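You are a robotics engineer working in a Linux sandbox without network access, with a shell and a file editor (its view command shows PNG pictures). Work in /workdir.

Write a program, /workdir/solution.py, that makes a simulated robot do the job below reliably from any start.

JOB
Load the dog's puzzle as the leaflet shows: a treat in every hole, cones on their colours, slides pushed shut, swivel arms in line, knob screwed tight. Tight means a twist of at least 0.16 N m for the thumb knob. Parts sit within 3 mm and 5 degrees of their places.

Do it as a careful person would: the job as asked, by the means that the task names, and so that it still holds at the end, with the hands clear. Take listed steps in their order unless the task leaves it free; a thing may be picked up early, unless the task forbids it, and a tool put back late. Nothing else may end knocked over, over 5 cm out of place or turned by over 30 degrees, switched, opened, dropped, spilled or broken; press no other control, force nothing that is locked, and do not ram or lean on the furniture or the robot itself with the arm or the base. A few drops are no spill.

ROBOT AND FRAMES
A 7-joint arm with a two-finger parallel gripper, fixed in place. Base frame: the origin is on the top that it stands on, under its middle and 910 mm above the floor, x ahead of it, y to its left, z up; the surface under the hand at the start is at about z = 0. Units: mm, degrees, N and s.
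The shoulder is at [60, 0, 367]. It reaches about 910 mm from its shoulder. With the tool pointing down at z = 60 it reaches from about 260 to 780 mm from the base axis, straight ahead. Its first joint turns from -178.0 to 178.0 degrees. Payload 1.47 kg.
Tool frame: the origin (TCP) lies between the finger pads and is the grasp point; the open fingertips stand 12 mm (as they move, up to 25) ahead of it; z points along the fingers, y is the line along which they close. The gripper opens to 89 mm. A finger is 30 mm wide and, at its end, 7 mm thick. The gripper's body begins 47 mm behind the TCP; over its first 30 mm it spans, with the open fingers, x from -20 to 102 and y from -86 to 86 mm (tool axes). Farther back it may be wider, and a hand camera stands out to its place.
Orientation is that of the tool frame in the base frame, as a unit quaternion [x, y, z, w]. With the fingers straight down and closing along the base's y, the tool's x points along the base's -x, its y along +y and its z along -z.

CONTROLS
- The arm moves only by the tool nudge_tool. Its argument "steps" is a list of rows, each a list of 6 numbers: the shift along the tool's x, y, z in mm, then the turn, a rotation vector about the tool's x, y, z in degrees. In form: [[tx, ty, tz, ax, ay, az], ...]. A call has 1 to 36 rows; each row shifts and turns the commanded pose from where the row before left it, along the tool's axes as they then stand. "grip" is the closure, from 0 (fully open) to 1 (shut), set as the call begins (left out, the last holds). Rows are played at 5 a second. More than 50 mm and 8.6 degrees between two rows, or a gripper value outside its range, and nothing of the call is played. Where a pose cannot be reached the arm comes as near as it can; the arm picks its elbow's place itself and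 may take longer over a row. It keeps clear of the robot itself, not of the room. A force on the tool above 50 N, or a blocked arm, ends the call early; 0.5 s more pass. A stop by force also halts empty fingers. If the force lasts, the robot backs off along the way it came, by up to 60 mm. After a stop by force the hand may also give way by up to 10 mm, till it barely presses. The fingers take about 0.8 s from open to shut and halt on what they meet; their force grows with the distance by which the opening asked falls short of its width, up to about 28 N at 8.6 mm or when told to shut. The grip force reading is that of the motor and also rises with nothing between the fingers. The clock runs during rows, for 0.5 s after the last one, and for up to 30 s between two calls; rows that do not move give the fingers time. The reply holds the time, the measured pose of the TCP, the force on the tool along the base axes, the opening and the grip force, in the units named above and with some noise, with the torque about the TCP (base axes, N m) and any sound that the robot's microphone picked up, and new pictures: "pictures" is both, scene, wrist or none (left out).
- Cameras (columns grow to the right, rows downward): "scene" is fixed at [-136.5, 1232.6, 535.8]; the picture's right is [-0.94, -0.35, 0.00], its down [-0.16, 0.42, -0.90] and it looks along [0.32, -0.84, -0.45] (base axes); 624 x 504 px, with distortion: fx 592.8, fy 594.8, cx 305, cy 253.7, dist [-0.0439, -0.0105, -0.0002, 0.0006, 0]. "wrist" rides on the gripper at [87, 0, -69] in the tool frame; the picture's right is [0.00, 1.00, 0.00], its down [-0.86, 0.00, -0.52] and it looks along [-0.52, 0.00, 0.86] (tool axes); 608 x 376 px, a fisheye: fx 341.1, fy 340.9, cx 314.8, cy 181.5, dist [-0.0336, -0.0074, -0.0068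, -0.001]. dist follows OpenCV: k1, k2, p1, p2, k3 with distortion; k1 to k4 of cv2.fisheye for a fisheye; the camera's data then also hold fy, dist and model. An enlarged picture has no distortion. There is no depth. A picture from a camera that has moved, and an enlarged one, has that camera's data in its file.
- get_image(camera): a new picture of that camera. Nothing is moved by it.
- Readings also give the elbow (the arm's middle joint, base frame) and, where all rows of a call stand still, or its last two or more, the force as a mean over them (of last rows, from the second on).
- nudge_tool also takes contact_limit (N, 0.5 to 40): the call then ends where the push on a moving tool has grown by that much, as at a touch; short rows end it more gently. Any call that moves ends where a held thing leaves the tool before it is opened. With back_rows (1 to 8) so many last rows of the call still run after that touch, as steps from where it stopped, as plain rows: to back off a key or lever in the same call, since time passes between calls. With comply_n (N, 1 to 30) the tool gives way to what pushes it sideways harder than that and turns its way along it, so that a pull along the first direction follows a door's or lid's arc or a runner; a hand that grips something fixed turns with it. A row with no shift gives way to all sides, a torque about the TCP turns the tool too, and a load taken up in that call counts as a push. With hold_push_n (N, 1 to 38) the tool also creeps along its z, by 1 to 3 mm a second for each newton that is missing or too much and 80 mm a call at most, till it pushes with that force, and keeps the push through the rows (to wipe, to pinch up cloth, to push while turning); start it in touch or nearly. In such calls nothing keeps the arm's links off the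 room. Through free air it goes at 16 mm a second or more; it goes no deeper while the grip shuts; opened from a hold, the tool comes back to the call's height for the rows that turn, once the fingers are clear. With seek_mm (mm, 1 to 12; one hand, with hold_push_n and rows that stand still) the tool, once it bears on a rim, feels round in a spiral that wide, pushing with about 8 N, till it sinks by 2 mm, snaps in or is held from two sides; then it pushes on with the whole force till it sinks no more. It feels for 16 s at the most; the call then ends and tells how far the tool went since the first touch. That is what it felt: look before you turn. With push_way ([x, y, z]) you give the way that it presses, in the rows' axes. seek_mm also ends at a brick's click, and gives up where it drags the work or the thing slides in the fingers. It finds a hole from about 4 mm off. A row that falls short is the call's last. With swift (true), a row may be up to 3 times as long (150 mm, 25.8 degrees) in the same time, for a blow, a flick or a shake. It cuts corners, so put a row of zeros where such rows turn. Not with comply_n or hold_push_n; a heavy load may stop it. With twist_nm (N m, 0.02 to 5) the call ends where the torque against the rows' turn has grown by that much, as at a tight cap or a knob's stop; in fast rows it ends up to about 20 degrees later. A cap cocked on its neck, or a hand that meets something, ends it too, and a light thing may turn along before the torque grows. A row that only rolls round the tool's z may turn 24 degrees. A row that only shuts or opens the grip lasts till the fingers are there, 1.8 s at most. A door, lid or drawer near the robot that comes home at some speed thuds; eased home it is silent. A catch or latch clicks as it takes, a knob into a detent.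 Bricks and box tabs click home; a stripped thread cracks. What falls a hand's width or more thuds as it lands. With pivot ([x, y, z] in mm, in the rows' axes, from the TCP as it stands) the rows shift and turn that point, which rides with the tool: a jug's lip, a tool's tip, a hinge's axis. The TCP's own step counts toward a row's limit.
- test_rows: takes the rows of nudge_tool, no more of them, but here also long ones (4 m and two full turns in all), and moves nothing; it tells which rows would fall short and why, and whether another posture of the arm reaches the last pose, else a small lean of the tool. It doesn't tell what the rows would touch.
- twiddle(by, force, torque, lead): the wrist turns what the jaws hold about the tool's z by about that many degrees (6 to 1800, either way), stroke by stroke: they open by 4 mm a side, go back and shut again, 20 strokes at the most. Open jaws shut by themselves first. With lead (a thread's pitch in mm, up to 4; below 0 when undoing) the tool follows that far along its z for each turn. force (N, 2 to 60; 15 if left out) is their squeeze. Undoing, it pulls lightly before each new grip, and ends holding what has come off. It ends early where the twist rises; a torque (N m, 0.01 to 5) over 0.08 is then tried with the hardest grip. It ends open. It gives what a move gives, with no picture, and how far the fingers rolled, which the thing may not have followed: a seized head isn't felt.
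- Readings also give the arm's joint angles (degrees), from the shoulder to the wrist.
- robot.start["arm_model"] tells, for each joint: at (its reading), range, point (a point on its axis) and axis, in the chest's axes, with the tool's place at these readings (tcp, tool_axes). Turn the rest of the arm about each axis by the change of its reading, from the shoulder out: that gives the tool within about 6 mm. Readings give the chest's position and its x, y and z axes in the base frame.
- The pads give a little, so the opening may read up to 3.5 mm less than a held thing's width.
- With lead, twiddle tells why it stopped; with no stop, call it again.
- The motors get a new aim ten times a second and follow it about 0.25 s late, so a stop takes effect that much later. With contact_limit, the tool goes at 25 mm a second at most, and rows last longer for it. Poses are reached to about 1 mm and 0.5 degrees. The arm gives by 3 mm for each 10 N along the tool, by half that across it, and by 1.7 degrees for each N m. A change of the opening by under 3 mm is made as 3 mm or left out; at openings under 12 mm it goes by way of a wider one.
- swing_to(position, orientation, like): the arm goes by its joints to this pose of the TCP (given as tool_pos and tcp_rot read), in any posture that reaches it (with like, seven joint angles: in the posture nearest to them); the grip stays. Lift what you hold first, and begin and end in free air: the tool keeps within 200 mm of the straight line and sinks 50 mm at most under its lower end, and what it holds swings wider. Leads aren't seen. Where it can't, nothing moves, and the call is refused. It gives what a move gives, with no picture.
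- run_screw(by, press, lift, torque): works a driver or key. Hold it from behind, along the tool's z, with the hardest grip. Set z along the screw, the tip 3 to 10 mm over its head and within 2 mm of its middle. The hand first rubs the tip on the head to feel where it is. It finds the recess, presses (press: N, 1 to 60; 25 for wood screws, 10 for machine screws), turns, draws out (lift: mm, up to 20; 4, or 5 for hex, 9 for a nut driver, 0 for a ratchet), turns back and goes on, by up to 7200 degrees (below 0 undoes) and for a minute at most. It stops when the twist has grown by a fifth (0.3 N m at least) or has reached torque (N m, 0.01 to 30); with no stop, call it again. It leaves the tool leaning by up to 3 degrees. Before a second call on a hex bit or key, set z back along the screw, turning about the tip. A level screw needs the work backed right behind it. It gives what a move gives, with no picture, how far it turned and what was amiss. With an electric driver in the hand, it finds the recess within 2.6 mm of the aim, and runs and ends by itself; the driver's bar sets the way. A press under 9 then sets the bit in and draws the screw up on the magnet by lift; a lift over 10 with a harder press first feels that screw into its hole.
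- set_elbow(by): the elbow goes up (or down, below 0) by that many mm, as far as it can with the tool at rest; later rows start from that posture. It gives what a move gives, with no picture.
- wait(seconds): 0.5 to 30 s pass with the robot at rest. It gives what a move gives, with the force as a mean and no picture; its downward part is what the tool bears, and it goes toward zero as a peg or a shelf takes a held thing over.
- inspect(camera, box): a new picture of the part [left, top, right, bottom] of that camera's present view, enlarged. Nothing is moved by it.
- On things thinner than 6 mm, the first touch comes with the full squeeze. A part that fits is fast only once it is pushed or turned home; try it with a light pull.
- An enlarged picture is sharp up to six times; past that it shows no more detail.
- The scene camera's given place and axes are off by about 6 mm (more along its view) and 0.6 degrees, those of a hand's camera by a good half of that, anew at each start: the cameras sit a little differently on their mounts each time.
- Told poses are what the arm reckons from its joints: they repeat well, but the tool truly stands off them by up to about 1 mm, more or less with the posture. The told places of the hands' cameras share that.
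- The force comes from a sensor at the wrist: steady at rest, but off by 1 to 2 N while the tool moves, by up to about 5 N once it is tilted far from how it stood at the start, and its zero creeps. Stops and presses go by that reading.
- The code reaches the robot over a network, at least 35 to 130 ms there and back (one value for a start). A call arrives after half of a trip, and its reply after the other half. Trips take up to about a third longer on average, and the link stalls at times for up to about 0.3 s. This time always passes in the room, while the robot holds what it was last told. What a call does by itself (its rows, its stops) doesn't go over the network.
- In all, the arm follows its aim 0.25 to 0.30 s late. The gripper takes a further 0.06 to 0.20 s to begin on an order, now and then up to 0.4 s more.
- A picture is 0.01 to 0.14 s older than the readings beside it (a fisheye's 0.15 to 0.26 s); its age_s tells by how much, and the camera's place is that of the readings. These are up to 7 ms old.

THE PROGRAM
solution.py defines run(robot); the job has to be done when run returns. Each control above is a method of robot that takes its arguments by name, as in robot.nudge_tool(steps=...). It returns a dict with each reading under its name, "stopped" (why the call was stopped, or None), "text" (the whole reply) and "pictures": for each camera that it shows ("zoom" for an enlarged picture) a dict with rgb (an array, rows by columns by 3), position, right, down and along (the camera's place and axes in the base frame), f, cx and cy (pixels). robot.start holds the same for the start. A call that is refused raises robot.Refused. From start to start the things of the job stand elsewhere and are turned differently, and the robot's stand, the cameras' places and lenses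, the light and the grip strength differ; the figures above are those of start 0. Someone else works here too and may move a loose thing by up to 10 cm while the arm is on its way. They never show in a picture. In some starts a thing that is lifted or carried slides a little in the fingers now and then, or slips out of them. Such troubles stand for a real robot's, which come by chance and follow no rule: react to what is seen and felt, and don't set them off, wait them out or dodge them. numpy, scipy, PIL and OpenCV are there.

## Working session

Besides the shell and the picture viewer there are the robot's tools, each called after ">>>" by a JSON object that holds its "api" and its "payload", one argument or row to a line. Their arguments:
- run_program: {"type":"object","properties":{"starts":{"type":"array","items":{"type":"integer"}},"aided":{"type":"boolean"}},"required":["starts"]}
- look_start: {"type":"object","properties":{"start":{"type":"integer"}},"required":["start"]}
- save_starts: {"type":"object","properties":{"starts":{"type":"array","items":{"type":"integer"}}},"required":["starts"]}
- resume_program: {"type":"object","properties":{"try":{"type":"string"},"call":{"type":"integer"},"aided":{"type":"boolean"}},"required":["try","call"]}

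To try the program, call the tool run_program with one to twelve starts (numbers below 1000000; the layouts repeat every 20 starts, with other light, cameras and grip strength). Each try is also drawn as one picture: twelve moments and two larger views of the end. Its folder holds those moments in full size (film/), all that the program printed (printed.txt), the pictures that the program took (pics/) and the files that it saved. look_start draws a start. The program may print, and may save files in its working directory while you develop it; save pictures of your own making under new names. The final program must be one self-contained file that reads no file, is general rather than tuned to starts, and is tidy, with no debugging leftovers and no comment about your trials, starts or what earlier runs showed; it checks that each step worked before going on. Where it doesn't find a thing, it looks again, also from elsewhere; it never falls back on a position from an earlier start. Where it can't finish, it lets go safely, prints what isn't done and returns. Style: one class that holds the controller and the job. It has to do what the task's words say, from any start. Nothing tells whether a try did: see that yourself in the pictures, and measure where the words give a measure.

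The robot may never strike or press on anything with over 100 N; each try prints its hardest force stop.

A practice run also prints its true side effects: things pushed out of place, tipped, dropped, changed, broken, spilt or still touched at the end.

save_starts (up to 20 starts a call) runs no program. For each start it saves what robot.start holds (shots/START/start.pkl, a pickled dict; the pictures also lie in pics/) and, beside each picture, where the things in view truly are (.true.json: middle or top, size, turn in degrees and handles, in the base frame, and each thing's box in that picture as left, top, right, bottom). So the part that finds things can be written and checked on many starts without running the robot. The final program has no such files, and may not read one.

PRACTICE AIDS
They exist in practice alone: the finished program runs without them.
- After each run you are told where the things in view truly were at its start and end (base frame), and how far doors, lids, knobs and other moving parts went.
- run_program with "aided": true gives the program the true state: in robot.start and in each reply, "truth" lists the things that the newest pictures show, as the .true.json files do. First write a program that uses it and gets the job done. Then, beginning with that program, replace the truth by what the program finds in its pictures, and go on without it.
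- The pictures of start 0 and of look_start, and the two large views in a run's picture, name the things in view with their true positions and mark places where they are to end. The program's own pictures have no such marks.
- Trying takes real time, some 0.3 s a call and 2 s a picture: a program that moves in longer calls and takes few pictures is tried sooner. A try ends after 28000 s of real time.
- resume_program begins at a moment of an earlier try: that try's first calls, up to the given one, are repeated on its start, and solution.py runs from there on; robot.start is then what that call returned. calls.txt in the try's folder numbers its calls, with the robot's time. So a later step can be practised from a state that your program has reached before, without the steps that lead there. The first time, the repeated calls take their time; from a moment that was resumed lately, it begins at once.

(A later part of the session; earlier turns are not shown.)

```bash
cd /workdir && cat build.sh && wc -l src/*.py && cat src/a_head.py src/c_move.py
```

```text
#!/bin/bash
# ./build.sh [experiment.py]: final.py = the program; solution.py = program + debug hooks (+ experiment); ./build.sh final: solution.py = program
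cd /workdir; cat src/a_head.py src/c_move.py src/b_see.py src/d_scene.py $(ls src/[e-z]_*.py 2>/dev/null) > final.py
if [ "$1" = final ]; then cp final.py solution.py; else cat final.py dbg.py ${1:-x_full.py} > solution.py; fi
python -c "import ast;ast.parse(open('solution.py').read())"
  225 src/a_head.py
  320 src/b_see.py
  259 src/c_move.py
  247 src/d_scene.py
  149 src/e_plan.py
  334 src/f_job.py
 1534 total
"""Loads the dog's puzzle as its leaflet shows, guided by the wrist camera.

The robot surveys the counter, calibrates its camera on the puzzle's base and then
fetches part after part: it measures the part, plans a grasp that suits both the
pick and the seat, measures the part again in the fingers, seats it by touch and
looks whether it sits. Lengths are in mm, angles in degrees, poses are 4x4 matrices.
"""
from itertools import islice
from types import SimpleNamespace as Record

import cv2
import numpy as np
from scipy import ndimage
from scipy.spatial.transform import Rotation

X, Y, Z = np.eye(3)


def shift(x=0.0, y=0.0, z=0.0):
    """Translations; the arguments broadcast."""
    offset = np.stack(np.broadcast_arrays(x, y, z), -1)
    pose = np.zeros(offset.shape[:-1] + (4, 4)) + np.eye(4)
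    pose[..., :3, 3] = offset
    return pose


def turn(axis, angle):
    """Rotations about a unit axis through the origin; the angle broadcasts."""
    cross = np.zeros((4, 4))
    cross[:3, :3] = np.cross(np.eye(3), axis)
    angle = np.radians(angle)[..., None, None]
    return np.eye(4) + np.sin(angle) * cross + (1 - np.cos(angle)) * (cross @ cross)


def step(vector):
    """The pose for a shift and a rotation vector, six numbers."""
    pose = shift(*vector[:3])
    pose[:3, :3] = Rotation.from_rotvec(vector[3:], degrees=True).as_matrix()
    return pose


def gap(start, end):
    """Shift and rotation vector from one pose to another, along the base axes."""
    spin = Rotation.from_matrix(end[..., :3, :3] @ start[..., :3, :3].swapaxes(-1, -2))
    return np.concatenate([end[..., :3, 3] - start[..., :3, 3], spin.as_rotvec(degrees=True)], -1)


def moved(pose, vector):
    """The pose after a shift and a turn about its own origin, along the base axes."""
    return shift(*pose[:3, 3]) @ step(vector) @ shift(*-pose[:3, 3]) @ pose


def carry(pose, points):
    return points @ pose[..., :3, :3].swapaxes(-1, -2) + pose[..., None, :3, 3]


def norm(vectors):
    return np.linalg.norm(vectors, axis=-1)


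def unit(vectors):
    return vectors / (norm(vectors)[..., None] + 1e-12)


def tilt(pose):
    """The angle between a pose's z axis and the vertical."""
    return np.degrees(np.arccos(np.clip(pose[..., 2, 2], -1, 1)))


def heading(vector):
    return np.degrees(np.arctan2(vector[..., 1], vector[..., 0]))


def dotted(starts, ends, left, right, sharp):
    """Points along edges, as rows: place, direction, both faces' normals, length, sharpness."""
    lengths = norm(ends - starts)
    counts = np.ceil(lengths / 4).astype(int)
    edge = np.repeat(np.arange(len(counts)), counts)
    along = np.concatenate([(np.arange(n) + 0.5) / n for n in counts])[:, None]
    run = (ends - starts)[edge]
    return np.c_[starts[edge] + along * run, unit(run), left[edge], right[edge],
                 lengths[edge] / counts[edge], sharp[edge]]


def solid(profile, core=(0, 0), at=(0, 0), sides=32):
    """A convex body: a profile of (radius, height) swept round a rectangle of half sizes core."""
    radius, height = np.array(profile, float).T
    angle = (np.arange(sides) + 0.5) * 2 * np.pi / sides
    spoke = np.c_[np.cos(angle), np.sin(angle)]
    plan = at + np.sign(spoke) * core + radius[:, None, None] * spoke
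    rings = np.dstack([plan, np.repeat(height[:, None], sides, 1)])
    out, up = np.r_[0, np.diff(height), 0][:, None], np.r_[-1, -np.diff(radius), 1][:, None]
    between = angle + np.pi / sides
    faces = unit(np.dstack([out * np.cos(between), out * np.sin(between), up + 0 * between]))
    starts = np.r_[rings, rings[:-1]].reshape(-1, 3)
    ends = np.r_[np.roll(rings, -1, 1), rings[1:]].reshape(-1, 3)
    left = np.r_[faces[:-1], np.roll(faces[1:-1], 1, 1)].reshape(-1, 3)
    right = np.r_[faces[1:], faces[1:-1]].reshape(-1, 3)
    normals = np.unique(faces.reshape(-1, 3).round(9), axis=0)
    corners = rings.reshape(-1, 3)
    return Record(corners=corners, normals=normals, offsets=(corners @ normals.T).max(0),
                  edges=dotted(starts, ends, left, right, (left * right).sum(1) < 0.75))


def block(x0, x1, y0, y1, z0, z1):
    return solid([(0, z0), (0, z1)], (abs(x1 - x0) / 2, abs(y1 - y0) / 2),
                 ((x0 + x1) / 2, (y0 + y1) / 2), 4)


def circle(radius, x, y, z, facing=1):
    """The edge points of a hole's rim or a painted circle on a level face."""
    angle = np.linspace(0, 2 * np.pi, 33)
    ring = np.c_[x + radius * np.cos(angle), y + radius * np.sin(angle), z + 0 * angle]
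    normal = np.tile(facing * Z, (32, 1))
    return dotted(ring[:-1], ring[1:], normal, normal, np.ones(32))


def shape(solids, marks=(), seen_from=-1, **traits):
    """A thing made of convex bodies; its edges below the height seen_from are not used."""
    corners = np.vstack([body.corners for body in solids])
    edges = np.vstack([body.edges for body in solids] + list(marks))
    return Record(solids=solids, corners=corners, middle=(corners.min(0) + corners.max(0)) / 2,
                  edges=edges[edges[:, 2] > seen_from], **traits)


def part_model(solids, marks=(), round=True, squeeze=8, spins=(0,), aside=(0, 2.5, 5, 8, 11),
               lowest=-99, rests=(0,), rights=0, count=1, **traits):
    """A part, standing on z = 0, and how it may be held.

    width: between the pads, of which they are asked for squeeze less; side: the heights where
    they can bear; spins: their directions; aside: how far they may be off its axis; lowest: the
    height that they must stay above; rests: the tilts in which it may be found; rights: the tilt
    from which it falls back on its foot; count: how many there are.
    """
    return shape(solids, marks, round=round, squeeze=squeeze, spins=spins, lowest=lowest,
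                 aside=np.unique(np.r_[aside, np.negative(aside)]), rests=rests, rights=rights,
                 count=count, **traits)


def seat_for(kind, name, pose, rim, routes=None, fall=0):
    """A part's place: rim is the top of what it has to pass, fall how far it may be let fall.

    Each of the routes lists the poses through which it is pushed home.
    """
    routes = pose[None, None] if routes is None else routes
    return Record(kind=kind, name=name, pose=pose, rim=rim, routes=routes, fall=fall)


# The puzzle, in the frame of its base: x along the long side, y away from the channel.
DECK, CHANNEL_Y, CHANNEL_FLOOR, POST_Y, POST_TOP = 34.0, -66.0, 26.0, 40.0, 104.2
RINGS = {'blue': (110, 5), 'green': (110, 70), 'yellow': (-110, 70), 'red': (-110, 5)}
BASE = shape(
    [solid([(8.2, 0), (8.2, DECK)], (141.8, 96.8)),
     solid([(4, DECK), (4, POST_TOP - 1), (3, POST_TOP)], at=(0, POST_Y), sides=16)]
    + [block(45.3 * i, 111.9 * i, CHANNEL_Y + 18.15 * j, CHANNEL_Y + 31.9 * j, DECK, DECK + 3.3)
       for i in (-1, 1) for j in (-1, 1)],
    [circle(28.4, x, y, DECK) for x, y in RINGS.values()], seen_from=DECK - 0.1, round=False)
CHANNEL = block(-105, 105, CHANNEL_Y - 23, CHANNEL_Y + 23, 0, CHANNEL_FLOOR)
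WELLS = ([solid([(28, DECK - 5), (28, DECK)], at=place, sides=16) for place in RINGS.values()]
         + [solid([(14, 20), (14, CHANNEL_FLOOR)], at=(x, CHANNEL_Y), sides=16) for x in (-80, 80)])
KNOB_TWIST, KNOB_LEAD = 0.25, 1.25      # N m, with a margin over the 0.16 asked for; mm a turn
BASE_TINT = np.array([1.42, 1.0, 0.42])  # of its wood, in linear light

PARTS = {
    'arm': part_model(
        [solid([(8.2, 0), (8.2, 23)], (51.8, 14.8))],
        [circle(4.5, 0, 0, 23), circle(14.9, -36, 0, 23), circle(14.9, 36, 0, 23)],
        colour='white', round=False, width=46, side=(0, 23), aside=(0, 15, 30), count=2),
    'lid': part_model(
        [solid([(8.2, 0), (8.2, 11.8)], (51.7, 14.8))], [circle(4.5, 0, 0, 11.8)],
        colour='brown', round=False, width=46, side=(0, 12), aside=(0, 15, 30)),
    'slide': part_model(
        [solid([(4, 0), (4, 6.8)], (21, 19)), solid([(8, 6.8), (8, 26), (6, 28)])],
        colour='brown', round=False, width=16, squeeze=3.7, side=(7, 26), spins=range(60, 121, 15),
        aside=(0, 4, 8), lowest=9, count=2),
    'treat': part_model(
        [solid([(9, 0), (11, 2), (11, 14), (9, 16)], sides=24)], [circle(5.15, 0, 0, 16)],
        colour='brown', width=22, squeeze=2.5, side=(2, 14), rests=(0, 38, 90), rights=28, count=10),
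    'knob': part_model(
        [solid([(8.7, 0), (8.7, 5)]), solid([(8.7, 5), (14.7, 7), (14.7, 20), (11.75, 23)])],
        [circle(4.1, 0, 0, 0, -1)],
        colour='black', width=29.5, side=(7, 20), rests=(0, 60, 90, 180), rights=8),
    **{colour: part_model(
        [solid([(19.6, 0), (21, 1.6), (21, 30), (11, 46), (6, 50)])], [circle(18.5, 0, 0, 0, -1)],
        colour=colour, width=42, squeeze=4, side=(2, 30), aside=(0, 4, 8, 12),
        rests=(0, 18, 90, 122), rights=15) for colour in RINGS},
}


def leaflet():
    """The seats, in the order in which the leaflet fills them."""
    sides = (('left', -1), ('right', 1))
    for colour, (x, y) in RINGS.items():
        yield seat_for('treat', f'treat under the {colour} cone', shift(x, y, 18.3), DECK, fall=20)
    for side, sign in sides:
        yield seat_for('treat', f'treat under the {side} slide', shift(sign * 80, CHANNEL_Y, 8),
                       CHANNEL_FLOOR, fall=28)
    for side, sign in sides:
        routes = shift(np.linspace((0, -15, 15), [sign * 80.3] * 3, 4).T, CHANNEL_Y, CHANNEL_FLOOR)
        yield seat_for('slide', f'{side} slide', routes[0, -1], DECK, routes)
    for colour, (x, y) in RINGS.items():
        yield seat_for(colour, f'{colour} cone', shift(x, y, 24), DECK)
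    for tier, z in (('lower', DECK), ('upper', DECK + 23)):
        yield seat_for('arm', f'{tier} swivel arm', shift(0, POST_Y, z), POST_TOP)
        for side, sign in sides:
            yield seat_for('treat', f'{side} treat in the {tier} arm',
                           shift(sign * 36, POST_Y, z + 4.7), z + 23, fall=22)
    yield seat_for('lid', 'lid', shift(0, POST_Y, DECK + 46), POST_TOP)
    yield seat_for('knob', 'knob', shift(0, POST_Y, DECK + 58), POST_TOP,
                   shift(0, POST_Y, POST_TOP - 2)[None, None])


# The robot's own stand and its hand behind the fingers (tool frame).
POLE, POLE_CLEARANCE, REACH = (-110, 170), 125, 910
STAND = [block(-140, 135, -110, 216, 0, 100), solid([(107, 0), (107, 60)]),
         solid([(65, 100), (65, 430)], at=(60, 0)), solid([(45, 100), (45, 900)], at=POLE)]
PALM = [block(-20, 20, -52, 52, -77, -47), block(-37, 37, -50, 50, -150, -77),
        block(74, 110, -14, 14, -98, -62), block(37, 74, -6, 6, -135, -85),
        block(-62, -37, -16, 16, -135, -95), block(-40, 40, -56, 56, -190, -150)]
FULL_OPENING, PLAY = 88.7, 8.0      # PLAY: how much wider than a part the fingers open
BLOCKED = 1e4                       # the cost of what can't be done
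GOOD_FIT, FAIR_FIT = 0.8, 0.6       # shares of a model's edges found in the pictures
MAT_HEIGHT, CLUTTER_HEIGHT = 10.0, 340.0
FLIP = np.diag([1.0, -1.0, -1.0, 1.0])
MAP_CORNER, MAP_SIZE = np.array([-450.0, -900.0]), (1380, 1800)


class PuzzleLoader:
    """The controller and the job."""

    def __init__(self, robot):
        self.robot, self.state, self.at_rest = robot, robot.start, None
        self.aim = self.tool()              # the pose last commanded
        self.hand_eye = np.eye(4)           # correction of the camera's mount, in the tool frame
        self.balance = np.ones(3, np.float32)
        self.counter_warmth = 0.03
        self.base = self.held = None
        self.loose, self.seated = [], []
        self.balked = []                    # tool poses that proved to be out of reach
        self.ground = np.zeros(MAP_SIZE, np.float32)
        self.elbow_room = np.full(MAP_SIZE, 500, np.float32)    # distance to bulky things
        self.tabletop = self.in_view = self.in_the_open = None
        self.lens = self.record(robot.start['pictures']['wrist'])
        model, chest = robot.start['arm_model'], shift(*robot.start['chest position'])
        chest[:3, :3] = np.transpose(robot.start['chest axes'])
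        tcp = shift(*model['tcp'])
        tcp[:3, :3] = Rotation.from_matrix(np.transpose(model['tool_axes'])).as_matrix()
        self.arm = Record(at=np.array(model['at']), limits=np.transpose(model['range']),
                          points=carry(chest, np.array(model['point'])), tool=chest @ tcp,
                          axes=unit(np.array(model['axis']) @ chest[:3, :3].T))
        self.shoulder = self.arm.points[0]
        self.redraw()

    # ---------------------------------------------------------------- the arm and the hand

    def tool(self):
        pose = shift(*self.state['tool_pos'])
        pose[:3, :3] = Rotation.from_quat(self.state['tcp_rot']).as_matrix()
        return pose

    @staticmethod
    def fingertip(opening):
        """How far the fingertips stand ahead of the TCP; they swing on links."""
        return np.sqrt(57.4 ** 2 - (opening - 17) ** 2 / 4) - 32.2

    def fingers(self, opening):
        tip, half = self.fingertip(opening), opening / 2
        return [body for side in (-1, 1) for body in (
            block(-15, 15, side * half, side * (half + 7), tip - 39, tip),
            block(-9, 9, side * (half + 7), side * (half + 14), tip - 39, tip - 11),
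            block(-15, 15, side * (half + 1), side * (half + 18), tip - 52, tip - 39),
            block(-15, 15, side * (half - 8), side * (half + 42), tip - 100, tip - 52))]

    def forward(self, joints):
        """Tool poses, and the joints' places and axes, for rows of joint angles."""
        frames, places, axes = np.eye(4) + np.zeros((len(joints), 1, 1)), [], []
        for point, axis, angle in zip(self.arm.points, self.arm.axes, (joints - self.arm.at).T):
            places.append(frames[:, :3, :3] @ point + frames[:, :3, 3])
            axes.append(frames[:, :3, :3] @ axis)
            frames = frames @ (shift(*point) @ turn(axis, angle) @ shift(*-point))
        return frames @ self.arm.tool, np.stack(places, 1), np.stack(axes, 1)

    def inverse(self, poses, seed=None):
        """Elbow-up joint angles for rows of tool poses, and whether they reach them."""
        if seed is None:
            joints = np.tile([0.0, 10, 0, 120, 0, 50, 0], (len(poses), 1))
            joints[:, 0] = heading(poses[:, :3, 3] - 200 * poses[:, :3, 2] - self.shoulder)
            rest = self.forward(joints)[0][:, :3, :3].swapaxes(1, 2) @ poses[:, :3, :3]
            joints[:, 6] = np.degrees(np.arctan2(rest[:, 1, 0] - rest[:, 0, 1],
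                                                 rest[:, 0, 0] + rest[:, 1, 1]))
        else:
            joints = seed + np.zeros((len(poses), 7))
        freedom = np.array([1, 1, 0.15, 1, 1, 1, 1])
        low, high = self.arm.limits + np.array([[2], [-2]])
        low[3] = 33                         # short of the stretched elbow
        for _ in range(30):
            now, places, axes = self.forward(joints)
            error = gap(now, poses) * [1, 1, 1, 3.5, 3.5, 3.5]
            slope = np.dstack([np.radians(np.cross(axes, now[:, None, :3, 3] - places)), 3.5 * axes])
            slope = slope * freedom[:, None]
            pull = np.linalg.solve(slope.swapaxes(1, 2) @ slope + 0.02 * np.eye(6), error[..., None])
            change = freedom * (slope @ pull)[..., 0]
            change /= np.maximum(1, abs(change).max(1, keepdims=True) / 20)
            joints = np.clip(joints + change, low, high)
            if abs(change).max() < 0.02:
                break
        return joints, norm(error) < 1

    def line(self, goal, pace=40.0, **options):
        """Moves the tool straight to a pose, pace mm a row; False if something stopped it."""
        start, way = self.aim, gap(self.aim, goal)
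        count = int(np.clip(np.ceil(max(norm(way[:3]) / pace, norm(way[3:]) / 6)), 1, 36))
        poses = [moved(start, way * row / count) for row in range(count + 1)]
        rows = [gap(np.eye(4), np.linalg.inv(before) @ after).tolist()
                for before, after in zip(poses, poses[1:])]
        self.state = self.robot.nudge_tool(steps=rows, **options)
        self.aim = self.tool() if self.state['stopped'] else goal
        return not self.state['stopped']

    def feel(self, goal, pace=5.0, force=4.0):
        """A slow straight move that ends at the first touch; False if it did touch."""
        return self.line(goal, pace, contact_limit=force)

    def rise(self, height):
        return self.line(shift(z=height) @ self.aim, 15)

    def trim(self, goal):
        """Works off the arm's own positioning error."""
        for _ in range(3):
            error = gap(self.tool(), goal)
            if norm(error[:2]) < 0.25 and abs(error[2]) < 0.5 and norm(error[3:]) < 0.35:
                return
            self.feel(moved(self.aim, 0.8 * error))

    def open_to(self, opening):
        grip = float(np.clip(1 - opening / FULL_OPENING, 0, 1))
        self.state = self.robot.nudge_tool(steps=[[0.0] * 6], grip=grip)

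    def swing(self, goal, joints):
        """Moves by the joints, in legs short enough to stay near the straight line."""
        start = np.array(self.state['joint angles'])
        legs = int(abs(joints[0] - start[0]) // 65) + 1
        stops = np.linspace(start, joints, legs + 1)[1:]
        for pose, like in zip([*self.forward(stops)[0][:-1], goal], stops):
            try:
                self.state = self.robot.swing_to(
                    position=pose[:3, 3].tolist(), like=like.tolist(),
                    orientation=Rotation.from_matrix(pose[:3, :3]).as_quat().tolist())
            except self.robot.Refused:
                return False
            self.aim = self.tool() if self.state['stopped'] else pose
            if self.state['stopped']:
                return False
        return True

    def travel(self, goal):
        """Takes the hand to a pose through free air, as high as the way needs; False if it can't."""
        (end,), (reached,) = self.inverse(goal[None])
        if not reached:
            return False
        start, routes = np.array(self.state['joint angles']), []
        top = max(self.aim[2, 3], goal[2, 3])
        for extra, level in enumerate([None, *np.minimum(top + np.arange(0, 360, 50), max(top, 440))]):
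            stops = [] if level is None else [*self.above(self.aim, start, level),
                                              *self.above(goal, end, level)]
            stops.append((goal, end))
            postures = [start] + [joints for _, joints in stops]
            path = np.vstack([np.linspace(one, other, 8 + int(abs(other - one).max() / 6))
                              for one, other in zip(postures, postures[1:])])
            hazard = self.hazard(path).sum()
            routes.append((hazard + 8 * extra, stops))
            if hazard == 0:
                break
        return all(self.swing(*stop) for stop in min(routes, key=lambda route: route[0])[1])

    def above(self, pose, joints, level):
        """A waypoint over a pose at the given level, moved toward mid reach if need be."""
        if level - pose[2, 3] < 15:
            return []
        radial = (pose[:3, 3] - self.shoulder) * [1, 1, 0]
        offsets = np.linspace(0, 1, 9)[:, None] * (430 * unit(radial) - radial)
        poses = shift(offsets[:, 0], offsets[:, 1], level - pose[2, 3]) @ pose
        postures, reached = self.inverse(poses, joints)
        reached &= self.cramped(postures) <= max(self.cramped(joints[None])[0], 5)
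        return [(poses[index], postures[index]) for index in np.flatnonzero(reached)[:1]]

    # ---------------------------------------------------------------- keeping clear

    def likeliest(self, kind):
        """The most credible loose parts of a kind, as many as must still lie about."""
        left = PARTS[kind].count - sum(seat.kind == kind for seat in self.seated)
        left -= bool(self.held and self.held.kind == kind)
        parts = [part for part in self.loose if part.kind == kind]
        return sorted(parts, key=lambda part: -part.merit)[:left]

    def bodies(self, without=None):
        """The convex bodies of the base and the parts, each with its pose."""
        things = [(self.base, BASE)] if self.base is not None else []
        things += [(self.base @ seat.pose, PARTS[seat.kind]) for seat in self.seated]
        things += [(part.pose, model) for kind, model in PARTS.items()
                   for part in self.likeliest(kind) if part is not without]
        return [(pose, body) for pose, model in things for body in model.solids]

    def redraw(self, without=None):
        """Draws the height maps (1 mm cells), widened by several margins."""
        heights = self.ground.copy()

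        def stamp(pose, body, combine=np.maximum):
            corners = carry(pose, body.corners)
            cells = corners[:, :2] - MAP_CORNER
            low = np.clip(cells.min(0), 0, MAP_SIZE).astype(int)
            patch = heights[low[0]:max(int(cells[:, 0].max()) + 2, 0),
                            low[1]:max(int(cells[:, 1].max()) + 2, 0)]
            if patch.size:
                inside = self.footprint(body, pose, patch.shape, MAP_CORNER + low, 1)
                patch[inside] = combine(patch[inside], corners[:, 2].max())

        for index, (pose, body) in enumerate(self.bodies(without)):
            stamp(pose, body)
            if index == 0 and self.base is not None:
                stamp(self.base, CHANNEL, np.minimum)
        for body in STAND:
            stamp(np.eye(4), body)
        self.heights = {0: heights}
        for narrow, wide in ((0, 2), (2, 6), (6, 12)):
            self.heights[wide] = cv2.dilate(self.heights[narrow], self.disc(wide - narrow))
        for margin in (22, 45):
            coarse = cv2.dilate(self.heights[12][::4, ::4], self.disc((margin - 10) // 4))
            self.heights[margin] = coarse.repeat(4, 0).repeat(4, 1)

    @staticmethod
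    def read(layer, points):
        """A map's values under some points."""
        cells = np.clip((points[..., :2] - MAP_CORNER + 0.5).astype(int), 0, np.array(MAP_SIZE) - 1)
        return layer[cells[..., 0], cells[..., 1]]

    def depth(self, margin, points):
        """How far the deepest of the points lies under the height map with that margin."""
        return (self.read(self.heights[margin], points) - points[..., 2]).max(-1)

    def crowding(self, points, margin):
        """A cost for points that come within a margin of the bulky things on the counter."""
        room = np.maximum(self.read(self.elbow_room, points), points[..., 2] - CLUTTER_HEIGHT)
        room = room.min(-1)
        return 0.4 * np.maximum(margin - room, 0) + 5 * np.maximum(margin - 22 - room, 0)

    @staticmethod
    def lattice(bodies, spacing):
        """Points on the faces of the bodies' bounding boxes."""
        points = []
        for body in bodies:
            low, high = body.corners.min(0), body.corners.max(0)
            ticks = [np.linspace(a, b, int(np.ceil((b - a) / spacing)) + 1) for a, b in zip(low, high)]
            box = np.stack(np.meshgrid(*ticks), -1).reshape(-1, 3)
            points.append(box[((box == low) | (box == high)).any(1)])
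        return np.vstack(points)

    def hand_points(self, opening):
        """Points on the fingers' ends, and on the rest of the hand."""
        fingers = self.fingers(opening)
        return (self.lattice(fingers[0:2] + fingers[4:6], 8),
                self.lattice(fingers[2:4] + fingers[6:8] + PALM, 19))

    def cramped(self, joints):
        """A cost for postures that twist the wrist or bring the links near the room or the pole."""
        places = self.forward(joints)[1][:, :, None]
        share = np.linspace(0, 1, 5)[:, None]
        upper, fore, wrist = (places[:, a] + share * (places[:, b] - places[:, a])
                              for a, b in ((1, 3), (3, 5), (5, 6)))
        links = np.concatenate([fore[:, 2:], wrist], 1)
        pole = norm(np.concatenate([upper, fore], 1)[..., :2] - POLE).min(1)
        return (5 * np.maximum(POLE_CLEARANCE - pole, 0) + self.crowding(links, 70)
                + 0.5 * np.maximum(self.depth(45, links) + 45, 0)
                + np.maximum(abs(joints[:, 4]) - 70, 0) / 5)

    def hazard(self, joints):
        """A cost for postures in which the hand, its load or the arm would pass things closely."""
        points = np.vstack(self.hand_points(self.state['gripper_width']))
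        if self.held:
            load = self.lattice(PARTS[self.held.kind].solids, 15)
            points = np.r_[points, carry(self.held.offset, load)]
        points = carry(self.forward(joints)[0], points)
        return (np.clip(self.depth(22, points) + 20, 0, 20) + self.crowding(points, 30)
                + 10 * np.clip(self.depth(6, points) + 5, 0, 40) + self.cramped(joints))
```

```bash
cd /workdir && cat src/b_see.py
```

```text
    # ---------------------------------------------------------------- pictures

    def eye(self, view):
        """The camera's pose for a picture, with the calibration applied."""
        return view.tool @ self.hand_eye @ view.mount

    def project(self, view, points):
        eye = self.eye(view)
        local = (points - eye[:3, 3]) @ eye[:3, :3]
        if view.fisheye is None:
            scale = 1 / np.maximum(local[..., 2], 1e-3)
        else:
            off_axis = np.hypot(local[..., 0], local[..., 1]) + 1e-9
            angle = np.arctan2(off_axis, local[..., 2])
            scale = angle * np.polyval(view.fisheye, np.minimum(angle, 1.15) ** 2) / off_axis
        return (view.centre + view.focal * scale[..., None] * local[..., :2]).astype(np.float32)

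    def record(self, picture):
        """Keeps a picture together with the state of the hand that took it."""
        camera = shift(*picture['position'])
        camera[:3, :3] = np.c_[picture['right'], picture['down'], picture['along']]
        camera[:3, :3] = Rotation.from_matrix(camera[:3, :3]).as_matrix()
        fisheye = picture.get('model') == 'fisheye'
        tool = self.tool()
        hand = [(tool, body) for body in self.fingers(self.state['gripper_width'])]
        if self.held:
            hand += [(tool @ self.held.offset, body) for body in PARTS[self.held.kind].solids]
        return Record(rgb=picture['rgb'], tool=tool, mount=np.linalg.inv(tool) @ camera,
                      hand=hand, blurs={}, masks=None,
                      centre=np.array([picture['cx'], picture['cy']]),
                      focal=np.array([picture['f'], picture.get('fy', picture['f'])]),
                      fisheye=np.r_[picture['dist'][3::-1], 1] if fisheye else None)

    def settle(self):
        """Lets the arm come to rest; a picture is older than the readings beside it."""
        if self.state is not self.at_rest:
            self.state = self.at_rest = self.robot.wait(seconds=0.6)

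    def photo(self):
        self.settle()
        return self.record(self.robot.get_image(camera='wrist')['pictures']['wrist'])

    def close_up(self, points, margin):
        """An enlarged picture of the given points, or the whole view if they are outside it."""
        self.settle()
        self.lens.tool = self.tool()
        pixels = self.project(self.lens, points)
        pad = margin * self.lens.focal[0] / norm(points.mean(0) - self.eye(self.lens)[:3, 3])
        middle = (pixels.min(0) + pixels.max(0)) / 2
        half = max(np.ptp(pixels, axis=0).max() / 2 + pad, 45)
        low = np.maximum(middle - half, 0)
        high = np.minimum(middle + half, self.lens.rgb.shape[1::-1])
        if min(high - low) < 40:
            return self.photo()
        box = [int(edge) for edge in (*low, *high)]
        return self.record(self.robot.inspect(camera='wrist', box=box)['pictures']['zoom'])

    def silhouette(self, view, bodies, grow=0):
        """The pixels that placed convex bodies cover."""
        mask = np.zeros(view.rgb.shape[:2], np.uint8)
        eye = self.eye(view)
        for pose, body in bodies:
            points = carry(pose, body.edges[:, :3])
            points = points[unit(points - eye[:3, 3]) @ eye[:3, 2] > 0.2]
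            if len(points) > 2:
                hull = cv2.convexHull(self.project(view, points).round().astype(np.int32))
                cv2.fillConvexPoly(mask, hull, 1)
        return cv2.dilate(mask, self.disc(grow)) > 0

    @staticmethod
    def disc(radius):
        return cv2.getStructuringElement(cv2.MORPH_ELLIPSE, (2 * radius + 1, 2 * radius + 1))

    def colours(self, view):
        """How much each pixel of a wide picture looks like each material, from 0 to 1.

        Red minus blue in linear light is the main cue, since glare leaves it unchanged.
        """
        if view.masks is None:
            light = (cv2.GaussianBlur(view.rgb.astype(np.float32), (0, 0), 0.8) / 255) ** 2.2
            red, green, blue = np.moveaxis(light * self.balance + 2e-4, 2, 0)
            hue = (green - blue) / np.maximum(red - blue, 1e-4)
            reddish = (hue > 0) & (hue < 0.42) & (red > 1.35 * green)
            plain = reddish & (red < 0.2) & (red > 0.008)
            if plain.mean() > 0.08:
                self.counter_warmth = np.median((red - blue)[plain])
            warmth, bright = (red - blue) / self.counter_warmth, green / self.counter_warmth
            grey = (red < 1.3 * green) & (green < 1.3 * red) & (green < 1.7 * blue)
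            view.masks = {
                'red': (red > 6.5 * green) & (hue < 0.08) & (warmth > 1.5),
                'yellow': (green > 6 * blue) & (hue > 0.4) & (red > green) & (warmth > 3),
                'green': (green > 2.1 * red) & (green > 1.5 * blue),
                'blue': (blue > 2.2 * green) & (green > 1.8 * red),
                'brown': (reddish & (hue > 0.08)) * np.clip((warmth - 1.4) / 1.2, 0, 1),
                'white': grey & (bright > 4.5),
                'black': (abs(warmth) < 0.4) & (bright < 1.1) & (red < 1.6 * green),
                'wood': (hue > 0.38) & (hue < 0.72) & (red > 2.1 * blue) & (warmth > 3),
                'mat': (green > 1.15 * red) & (blue > green) & (blue < 2 * green) & (warmth < -0.4),
                'counter': reddish & (warmth < 2.5),
                'pale': ((bright > 1.0) & (red < 1.7 * green) & (red > 0.8 * green)
                         & (green < 5 * blue) & (blue < 1.25 * green)),
            }
            pale = cv2.morphologyEx(view.masks['pale'].astype(np.uint8), cv2.MORPH_OPEN, self.disc(2))
            view.bulky = cv2.morphologyEx(pale, cv2.MORPH_CLOSE, self.disc(9)) > 0
            stand = self.silhouette(view, [(np.eye(4), body) for body in STAND], 1)
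            view.usable = ~self.silhouette(view, view.hand, 8) & ~stand & (view.rgb.max(2) > 0)
        return view.masks

    # ---------------------------------------------------------------- fitting models

    @staticmethod
    def hidden(points, eye, bodies):
        """Which points lie behind one of the placed convex bodies."""
        behind = np.zeros(len(points), bool)
        for pose, body in bodies:
            normals = body.normals @ pose[:3, :3].T
            depth = body.offsets - 0.3 - (points - pose[:3, 3]) @ normals.T
            rate = (eye - points) @ normals.T + 1e-9
            enter = np.where(rate < 0, depth / rate, 0).max(1)
            behind |= np.maximum(enter, 0) < np.where(rate > 0, depth / rate, 1).min(1)
        return behind

    def outline(self, model, pose, view, cover):
        """The model's edge points that a picture shows, as rows in the model's frame."""
        eye = self.eye(view)[:3, 3]
        edges = model.edges
        toward = carry(np.linalg.inv(pose), eye[None]) - edges[:, :3]
        left, right = (toward * edges[:, 6:9]).sum(1) > 0, (toward * edges[:, 9:12]).sum(1) > 0
        edges = edges[(left != right) | (left & (edges[:, 13] > 0))]
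        points = carry(pose, edges[:, :3])
        pixels = self.project(view, points)
        inside = ((pixels > 4) & (pixels < np.array(view.rgb.shape[1::-1]) - 5)).all(1)
        own = [(pose, body) for body in model.solids] if len(model.solids) > 1 else []
        return edges[inside][~self.hidden(points[inside], eye, own + view.hand + list(cover))]

    @staticmethod
    def blurred(view, level):
        """A picture blurred by some half octaves, and the size of the steps that its grain makes."""
        if level not in view.blurs:
            width = 0.7 * 2 ** (level / 2)
            image = cv2.GaussianBlur(view.rgb + np.float32(2), (0, 0), width)
            span = max(round(2 * width), 1)
            root = np.sqrt(image[::span, ::span])
            view.blurs[level] = image, np.quantile(norm(np.diff(root, axis=0)), 0.3)
        return view.blurs[level]

    def find_edges(self, view, pose, edges, reach):
        """Seeks a colour step across each edge point, within reach mm."""
        points = carry(pose, edges[:, :3])
        sight = points - self.eye(view)[:3, 3]
        run = edges[:, 12:13] * edges[:, 3:6] @ pose[:3, :3].T
        across = np.cross(unit(sight), run)
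        length = norm(across)
        across = unit(across)
        pixel = norm(sight).mean() / view.focal[0]
        stride = max(reach / 7, 0.4 * pixel, 0.08)
        blur = max(0, int(round(2 * np.log2(stride / pixel))) + 1)
        image, grain = self.blurred(view, blur)
        ticks = np.arange(-9, 10) * stride
        probes = points[:, None] + ticks[:, None] * across[:, None]
        profile = np.mean([cv2.remap(image, self.project(view, probes + side * run[:, None]), None,
                                     cv2.INTER_LINEAR, borderMode=cv2.BORDER_REPLICATE)
                           for side in (-0.33, 0, 0.33)], 0)
        profile /= 2 * np.sqrt(profile.mean(1, keepdims=True))     # so that dark edges count too
        change = norm(profile[:, 2:] - profile[:, :-2])
        summit = (change[:, 1:-1] >= change[:, :-2]) & (change[:, 1:-1] > change[:, 2:])
        merit = summit * np.sqrt(change[:, 1:-1]) * np.exp(-(np.arange(-7, 8) / 6.5) ** 2)
        row, best = np.arange(len(points)), merit.argmax(1)
        before, peak, after = change[row, best], change[row, best + 1], change[row, best + 2]
        fraction = 0.5 * (before - after) / np.minimum(before - 2 * peak + after, -1e-6)
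        offset = ticks[best + 2] + stride * np.clip(fraction, -0.5, 0.5)
        trust = summit[row, best] * np.clip((peak - 0.04 - 2 * grain) / (0.1 + 2 * grain), 0, 1)
        return Record(points=points, sight=sight, across=across, offset=offset, trust=trust,
                      length=length, stride=stride, pixel=pixel)

    def fit(self, model, pose, views, reaches=(5, 3, 2, 1.2, 0.8), slack=(9,) * 6, cover=(),
            axes=np.eye(3), calibrate=False):
        """Moves a model until its edges lie on those in the pictures.

        slack is how far the pose may stray, in shifts along and turns about the given axes.
        Each of several pictures may drift a little, as the arm's told poses do.
        Returns the pose and the share of the model's visible edges that were found.
        """
        start, drifts = pose, np.zeros((len(views), 3))
        basis = np.kron(np.eye(2), axes)
        stiffness = np.diag(np.r_[np.zeros(6), ([1 / 64] * 3 + [1] * 3) if calibrate else [1e9] * 6,
                                  np.full(drifts.size, 2 if len(views) > 1 else 1e9)])
        stiffness[:6, :6] = basis @ np.diag(1 / np.square(slack)) @ basis.T
        for reach in (*reaches, None):
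            hits, slopes = [], []
            for index, (view, drift) in enumerate(zip(views, drifts)):
                placed = shift(*drift) @ pose
                edges = self.outline(model, placed, view, cover)
                if len(edges) > 5:
                    hit = self.find_edges(view, placed, edges, reach or 1.5)
                    lever = np.radians(np.cross(hit.points - pose[:3, 3], hit.across))
                    swivel = np.radians(np.cross(hit.points - view.tool[:3, 3], hit.across))
                    hits.append(hit)
                    slopes.append(np.c_[hit.across, lever, -hit.across @ view.tool[:3, :3],
                                        -swivel @ view.tool[:3, :3],
                                        np.kron(np.eye(len(views))[index], hit.across)])
            if not hits:
                return pose, 0.0
            offset, trust, length, stride, pixel = (
                np.concatenate([getattr(hit, name) + 0 * hit.offset for hit in hits])
                for name in ('offset', 'trust', 'length', 'stride', 'pixel'))
            if reach is None:
                return pose, (length * trust)[abs(offset) < 0.35 + 0.45 * pixel].sum() / length.sum()
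            slopes = np.vstack(slopes)
            strayed = np.r_[gap(start, pose), gap(np.eye(4), self.hand_eye) * calibrate, drifts.ravel()]
            change = np.zeros(len(strayed))
            for loose in (6, 3, 2, 1.5):
                miss = (offset - slopes @ change) / (loose * stride)
                weight = trust * length / 4 / (1 + miss ** 2) ** 2 / (0.04 + 4 * stride ** 2)
                change = np.linalg.solve((slopes.T * weight) @ slopes + stiffness,
                                         (slopes.T * weight) @ offset - stiffness @ strayed)
            pose, drifts = moved(pose, change[:6]), drifts + change[12:].reshape(-1, 3)
            if calibrate:
                self.hand_eye = step(change[6:12]) @ self.hand_eye

    # ---------------------------------------------------------------- maps from above

    @staticmethod
    def grid(pitch, z=0.0):
        """The points of a map of the workspace, rows along x and columns along y."""
        x, y = (corner + np.arange(0, size, pitch) for corner, size in zip(MAP_CORNER, MAP_SIZE))
        return np.stack(np.broadcast_arrays(x[:, None], y, z), -1)

    def from_above(self, views, layers, z, pitch=2):
        """Blends picture masks on a level plane, trusting steep views most.

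        layers(view) gives the masks and the pixels that count. Returns the maps and their weight.
        """
        points = self.grid(pitch, z)
        total, weight = 0, np.zeros(points.shape[:2], np.float32)
        for view in views:
            masks, valid = layers(view)
            eye = self.eye(view)[:3, 3]
            span = (eye[:2, None] + np.array([-1.2, 1.2]) * eye[2] - MAP_CORNER[:, None]) / pitch
            window = tuple(slice(max(int(low), 0), max(int(high), 1)) for low, high in span)
            pixels = self.project(view, points[window])
            layer = np.zeros(weight.shape + (len(masks) + 1,), np.float32)
            for index, mask in enumerate([*masks, True]):
                layer[window + (index,)] = cv2.remap((mask * valid).astype(np.float32), pixels,
                                                     None, cv2.INTER_LINEAR)
            layer[window] *= unit(eye - points[window])[..., 2:] ** 8
            total, weight = total + layer[..., :-1], weight + layer[..., -1]
        return np.moveaxis(total, 2, 0) / (weight + 0.004), weight

    def footprint(self, model, pose, size, corner, pitch, grow=0):
        """The cells of a map that lie under a placed model, widened by grow mm."""
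        cells = (carry(pose, model.corners)[:, :2] - corner) / pitch
        mask = np.zeros(size, np.uint8)
        cv2.fillConvexPoly(mask, cv2.convexHull((8 * cells[:, ::-1]).astype(np.int32)), 1, shift=3)
        return cv2.dilate(mask, self.disc(int(round(grow / pitch)))) > 0

    @staticmethod
    def contours(channels, faint):
        """A map's edges as unit vectors of twice their angle, shorter for steps under faint."""
        along, across = (np.gradient(channels, axis=axis) for axis in (1, 2))
        vectors = np.array([along ** 2 - across ** 2, 2 * along * across]).sum(1)
        return vectors / ((along ** 2 + across ** 2).sum(0) + faint ** 2)

    def matches(self, tint, picture, model, pitch, least):
        """Yields the level poses where maps show the model's colour and outline, best first."""
        half = int((norm(model.corners[:, :2]).max() + 12) / pitch)
        patch = (2 * half + 1,) * 2, -half * pitch, pitch
        rows, columns = np.nonzero(tint > 0.3)
        if len(rows) == 0:
            return
        window = np.s_[max(rows.min() - half, 0):rows.max() + half,
                       max(columns.min() - half, 0):columns.max() + half]
        contours = self.contours(picture[:, window[0], window[1]], 0.3)

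        def overlap(layer, kernel):
            return cv2.filter2D(layer, -1, kernel, borderType=cv2.BORDER_CONSTANT)

        best, best_yaw = np.zeros((2,) + tint.shape, np.float32)
        for yaw in [0] if model.round else np.arange(0, 180, 360 / half / 2):
            inner, near, far = (self.footprint(model, turn(Z, yaw), *patch, grow)
                                for grow in (0, 3, 10))
            inside, around = (overlap(tint[window], cells / cells.sum())
                              for cells in (inner, far & ~near))
            rim = self.contours(cv2.GaussianBlur(inner * 1.0, (0, 0), 0.6)[None], 0.4)
            outlined = sum(map(overlap, contours, rim / np.hypot(*rim).sum()))
            response = (inside - 0.9 * around) / 2 + outlined * np.clip(3 * inside, 0, 1)
            best_yaw[window][response > best[window]] = yaw
            best[window] = np.maximum(best[window], response)
        while best.max() > least:
            cell = np.unravel_index(best.argmax(), best.shape)
            pose = shift(*MAP_CORNER + pitch * np.array(cell)) @ turn(Z, best_yaw[cell])
            yield pose, best[cell]
            best[self.footprint(model, pose, best.shape, MAP_CORNER, pitch, 8)] = 0

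    def usable(self, view, points):
        """Which points lie in a wide picture, and not behind the robot."""
        pixels = self.project(view, points)[None]
        return cv2.remap(view.usable.astype(np.uint8), pixels, None, cv2.INTER_NEAREST)[0] > 0

    def sample(self, views, points):
        """The median colour, in linear light, that pictures show at some points."""
        colours = []
        for view in views:
            seen = cv2.remap(view.rgb, self.project(view, points)[None], None, cv2.INTER_LINEAR)
            colours.append(seen[0, self.usable(view, points)])
        return (np.median(np.vstack(colours + [np.full((1, 3), 128)]), 0) / 255) ** 2.2

    def spot_base(self, views):
        """The rough pose of the base in wide pictures, or None."""
        (wood,), _ = self.from_above(
            views, lambda view: ([self.colours(view)['wood']], view.usable), DECK, 4)
        wood = cv2.morphologyEx(wood, cv2.MORPH_CLOSE, self.disc(9))
        for pose, _ in self.matches(wood, 3 * wood[None], BASE, 4, 0.4):
            def redness(side):
                rings = [circle(25, side * 110, y, DECK)[:, :3] for y in (-70, -5, 5, 70)]
                red, green, _ = self.sample(views, carry(pose, np.vstack(rings)))
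                return red / green
            return pose @ turn(Z, 0 if redness(-1) > redness(1) else 180)
        return None
```

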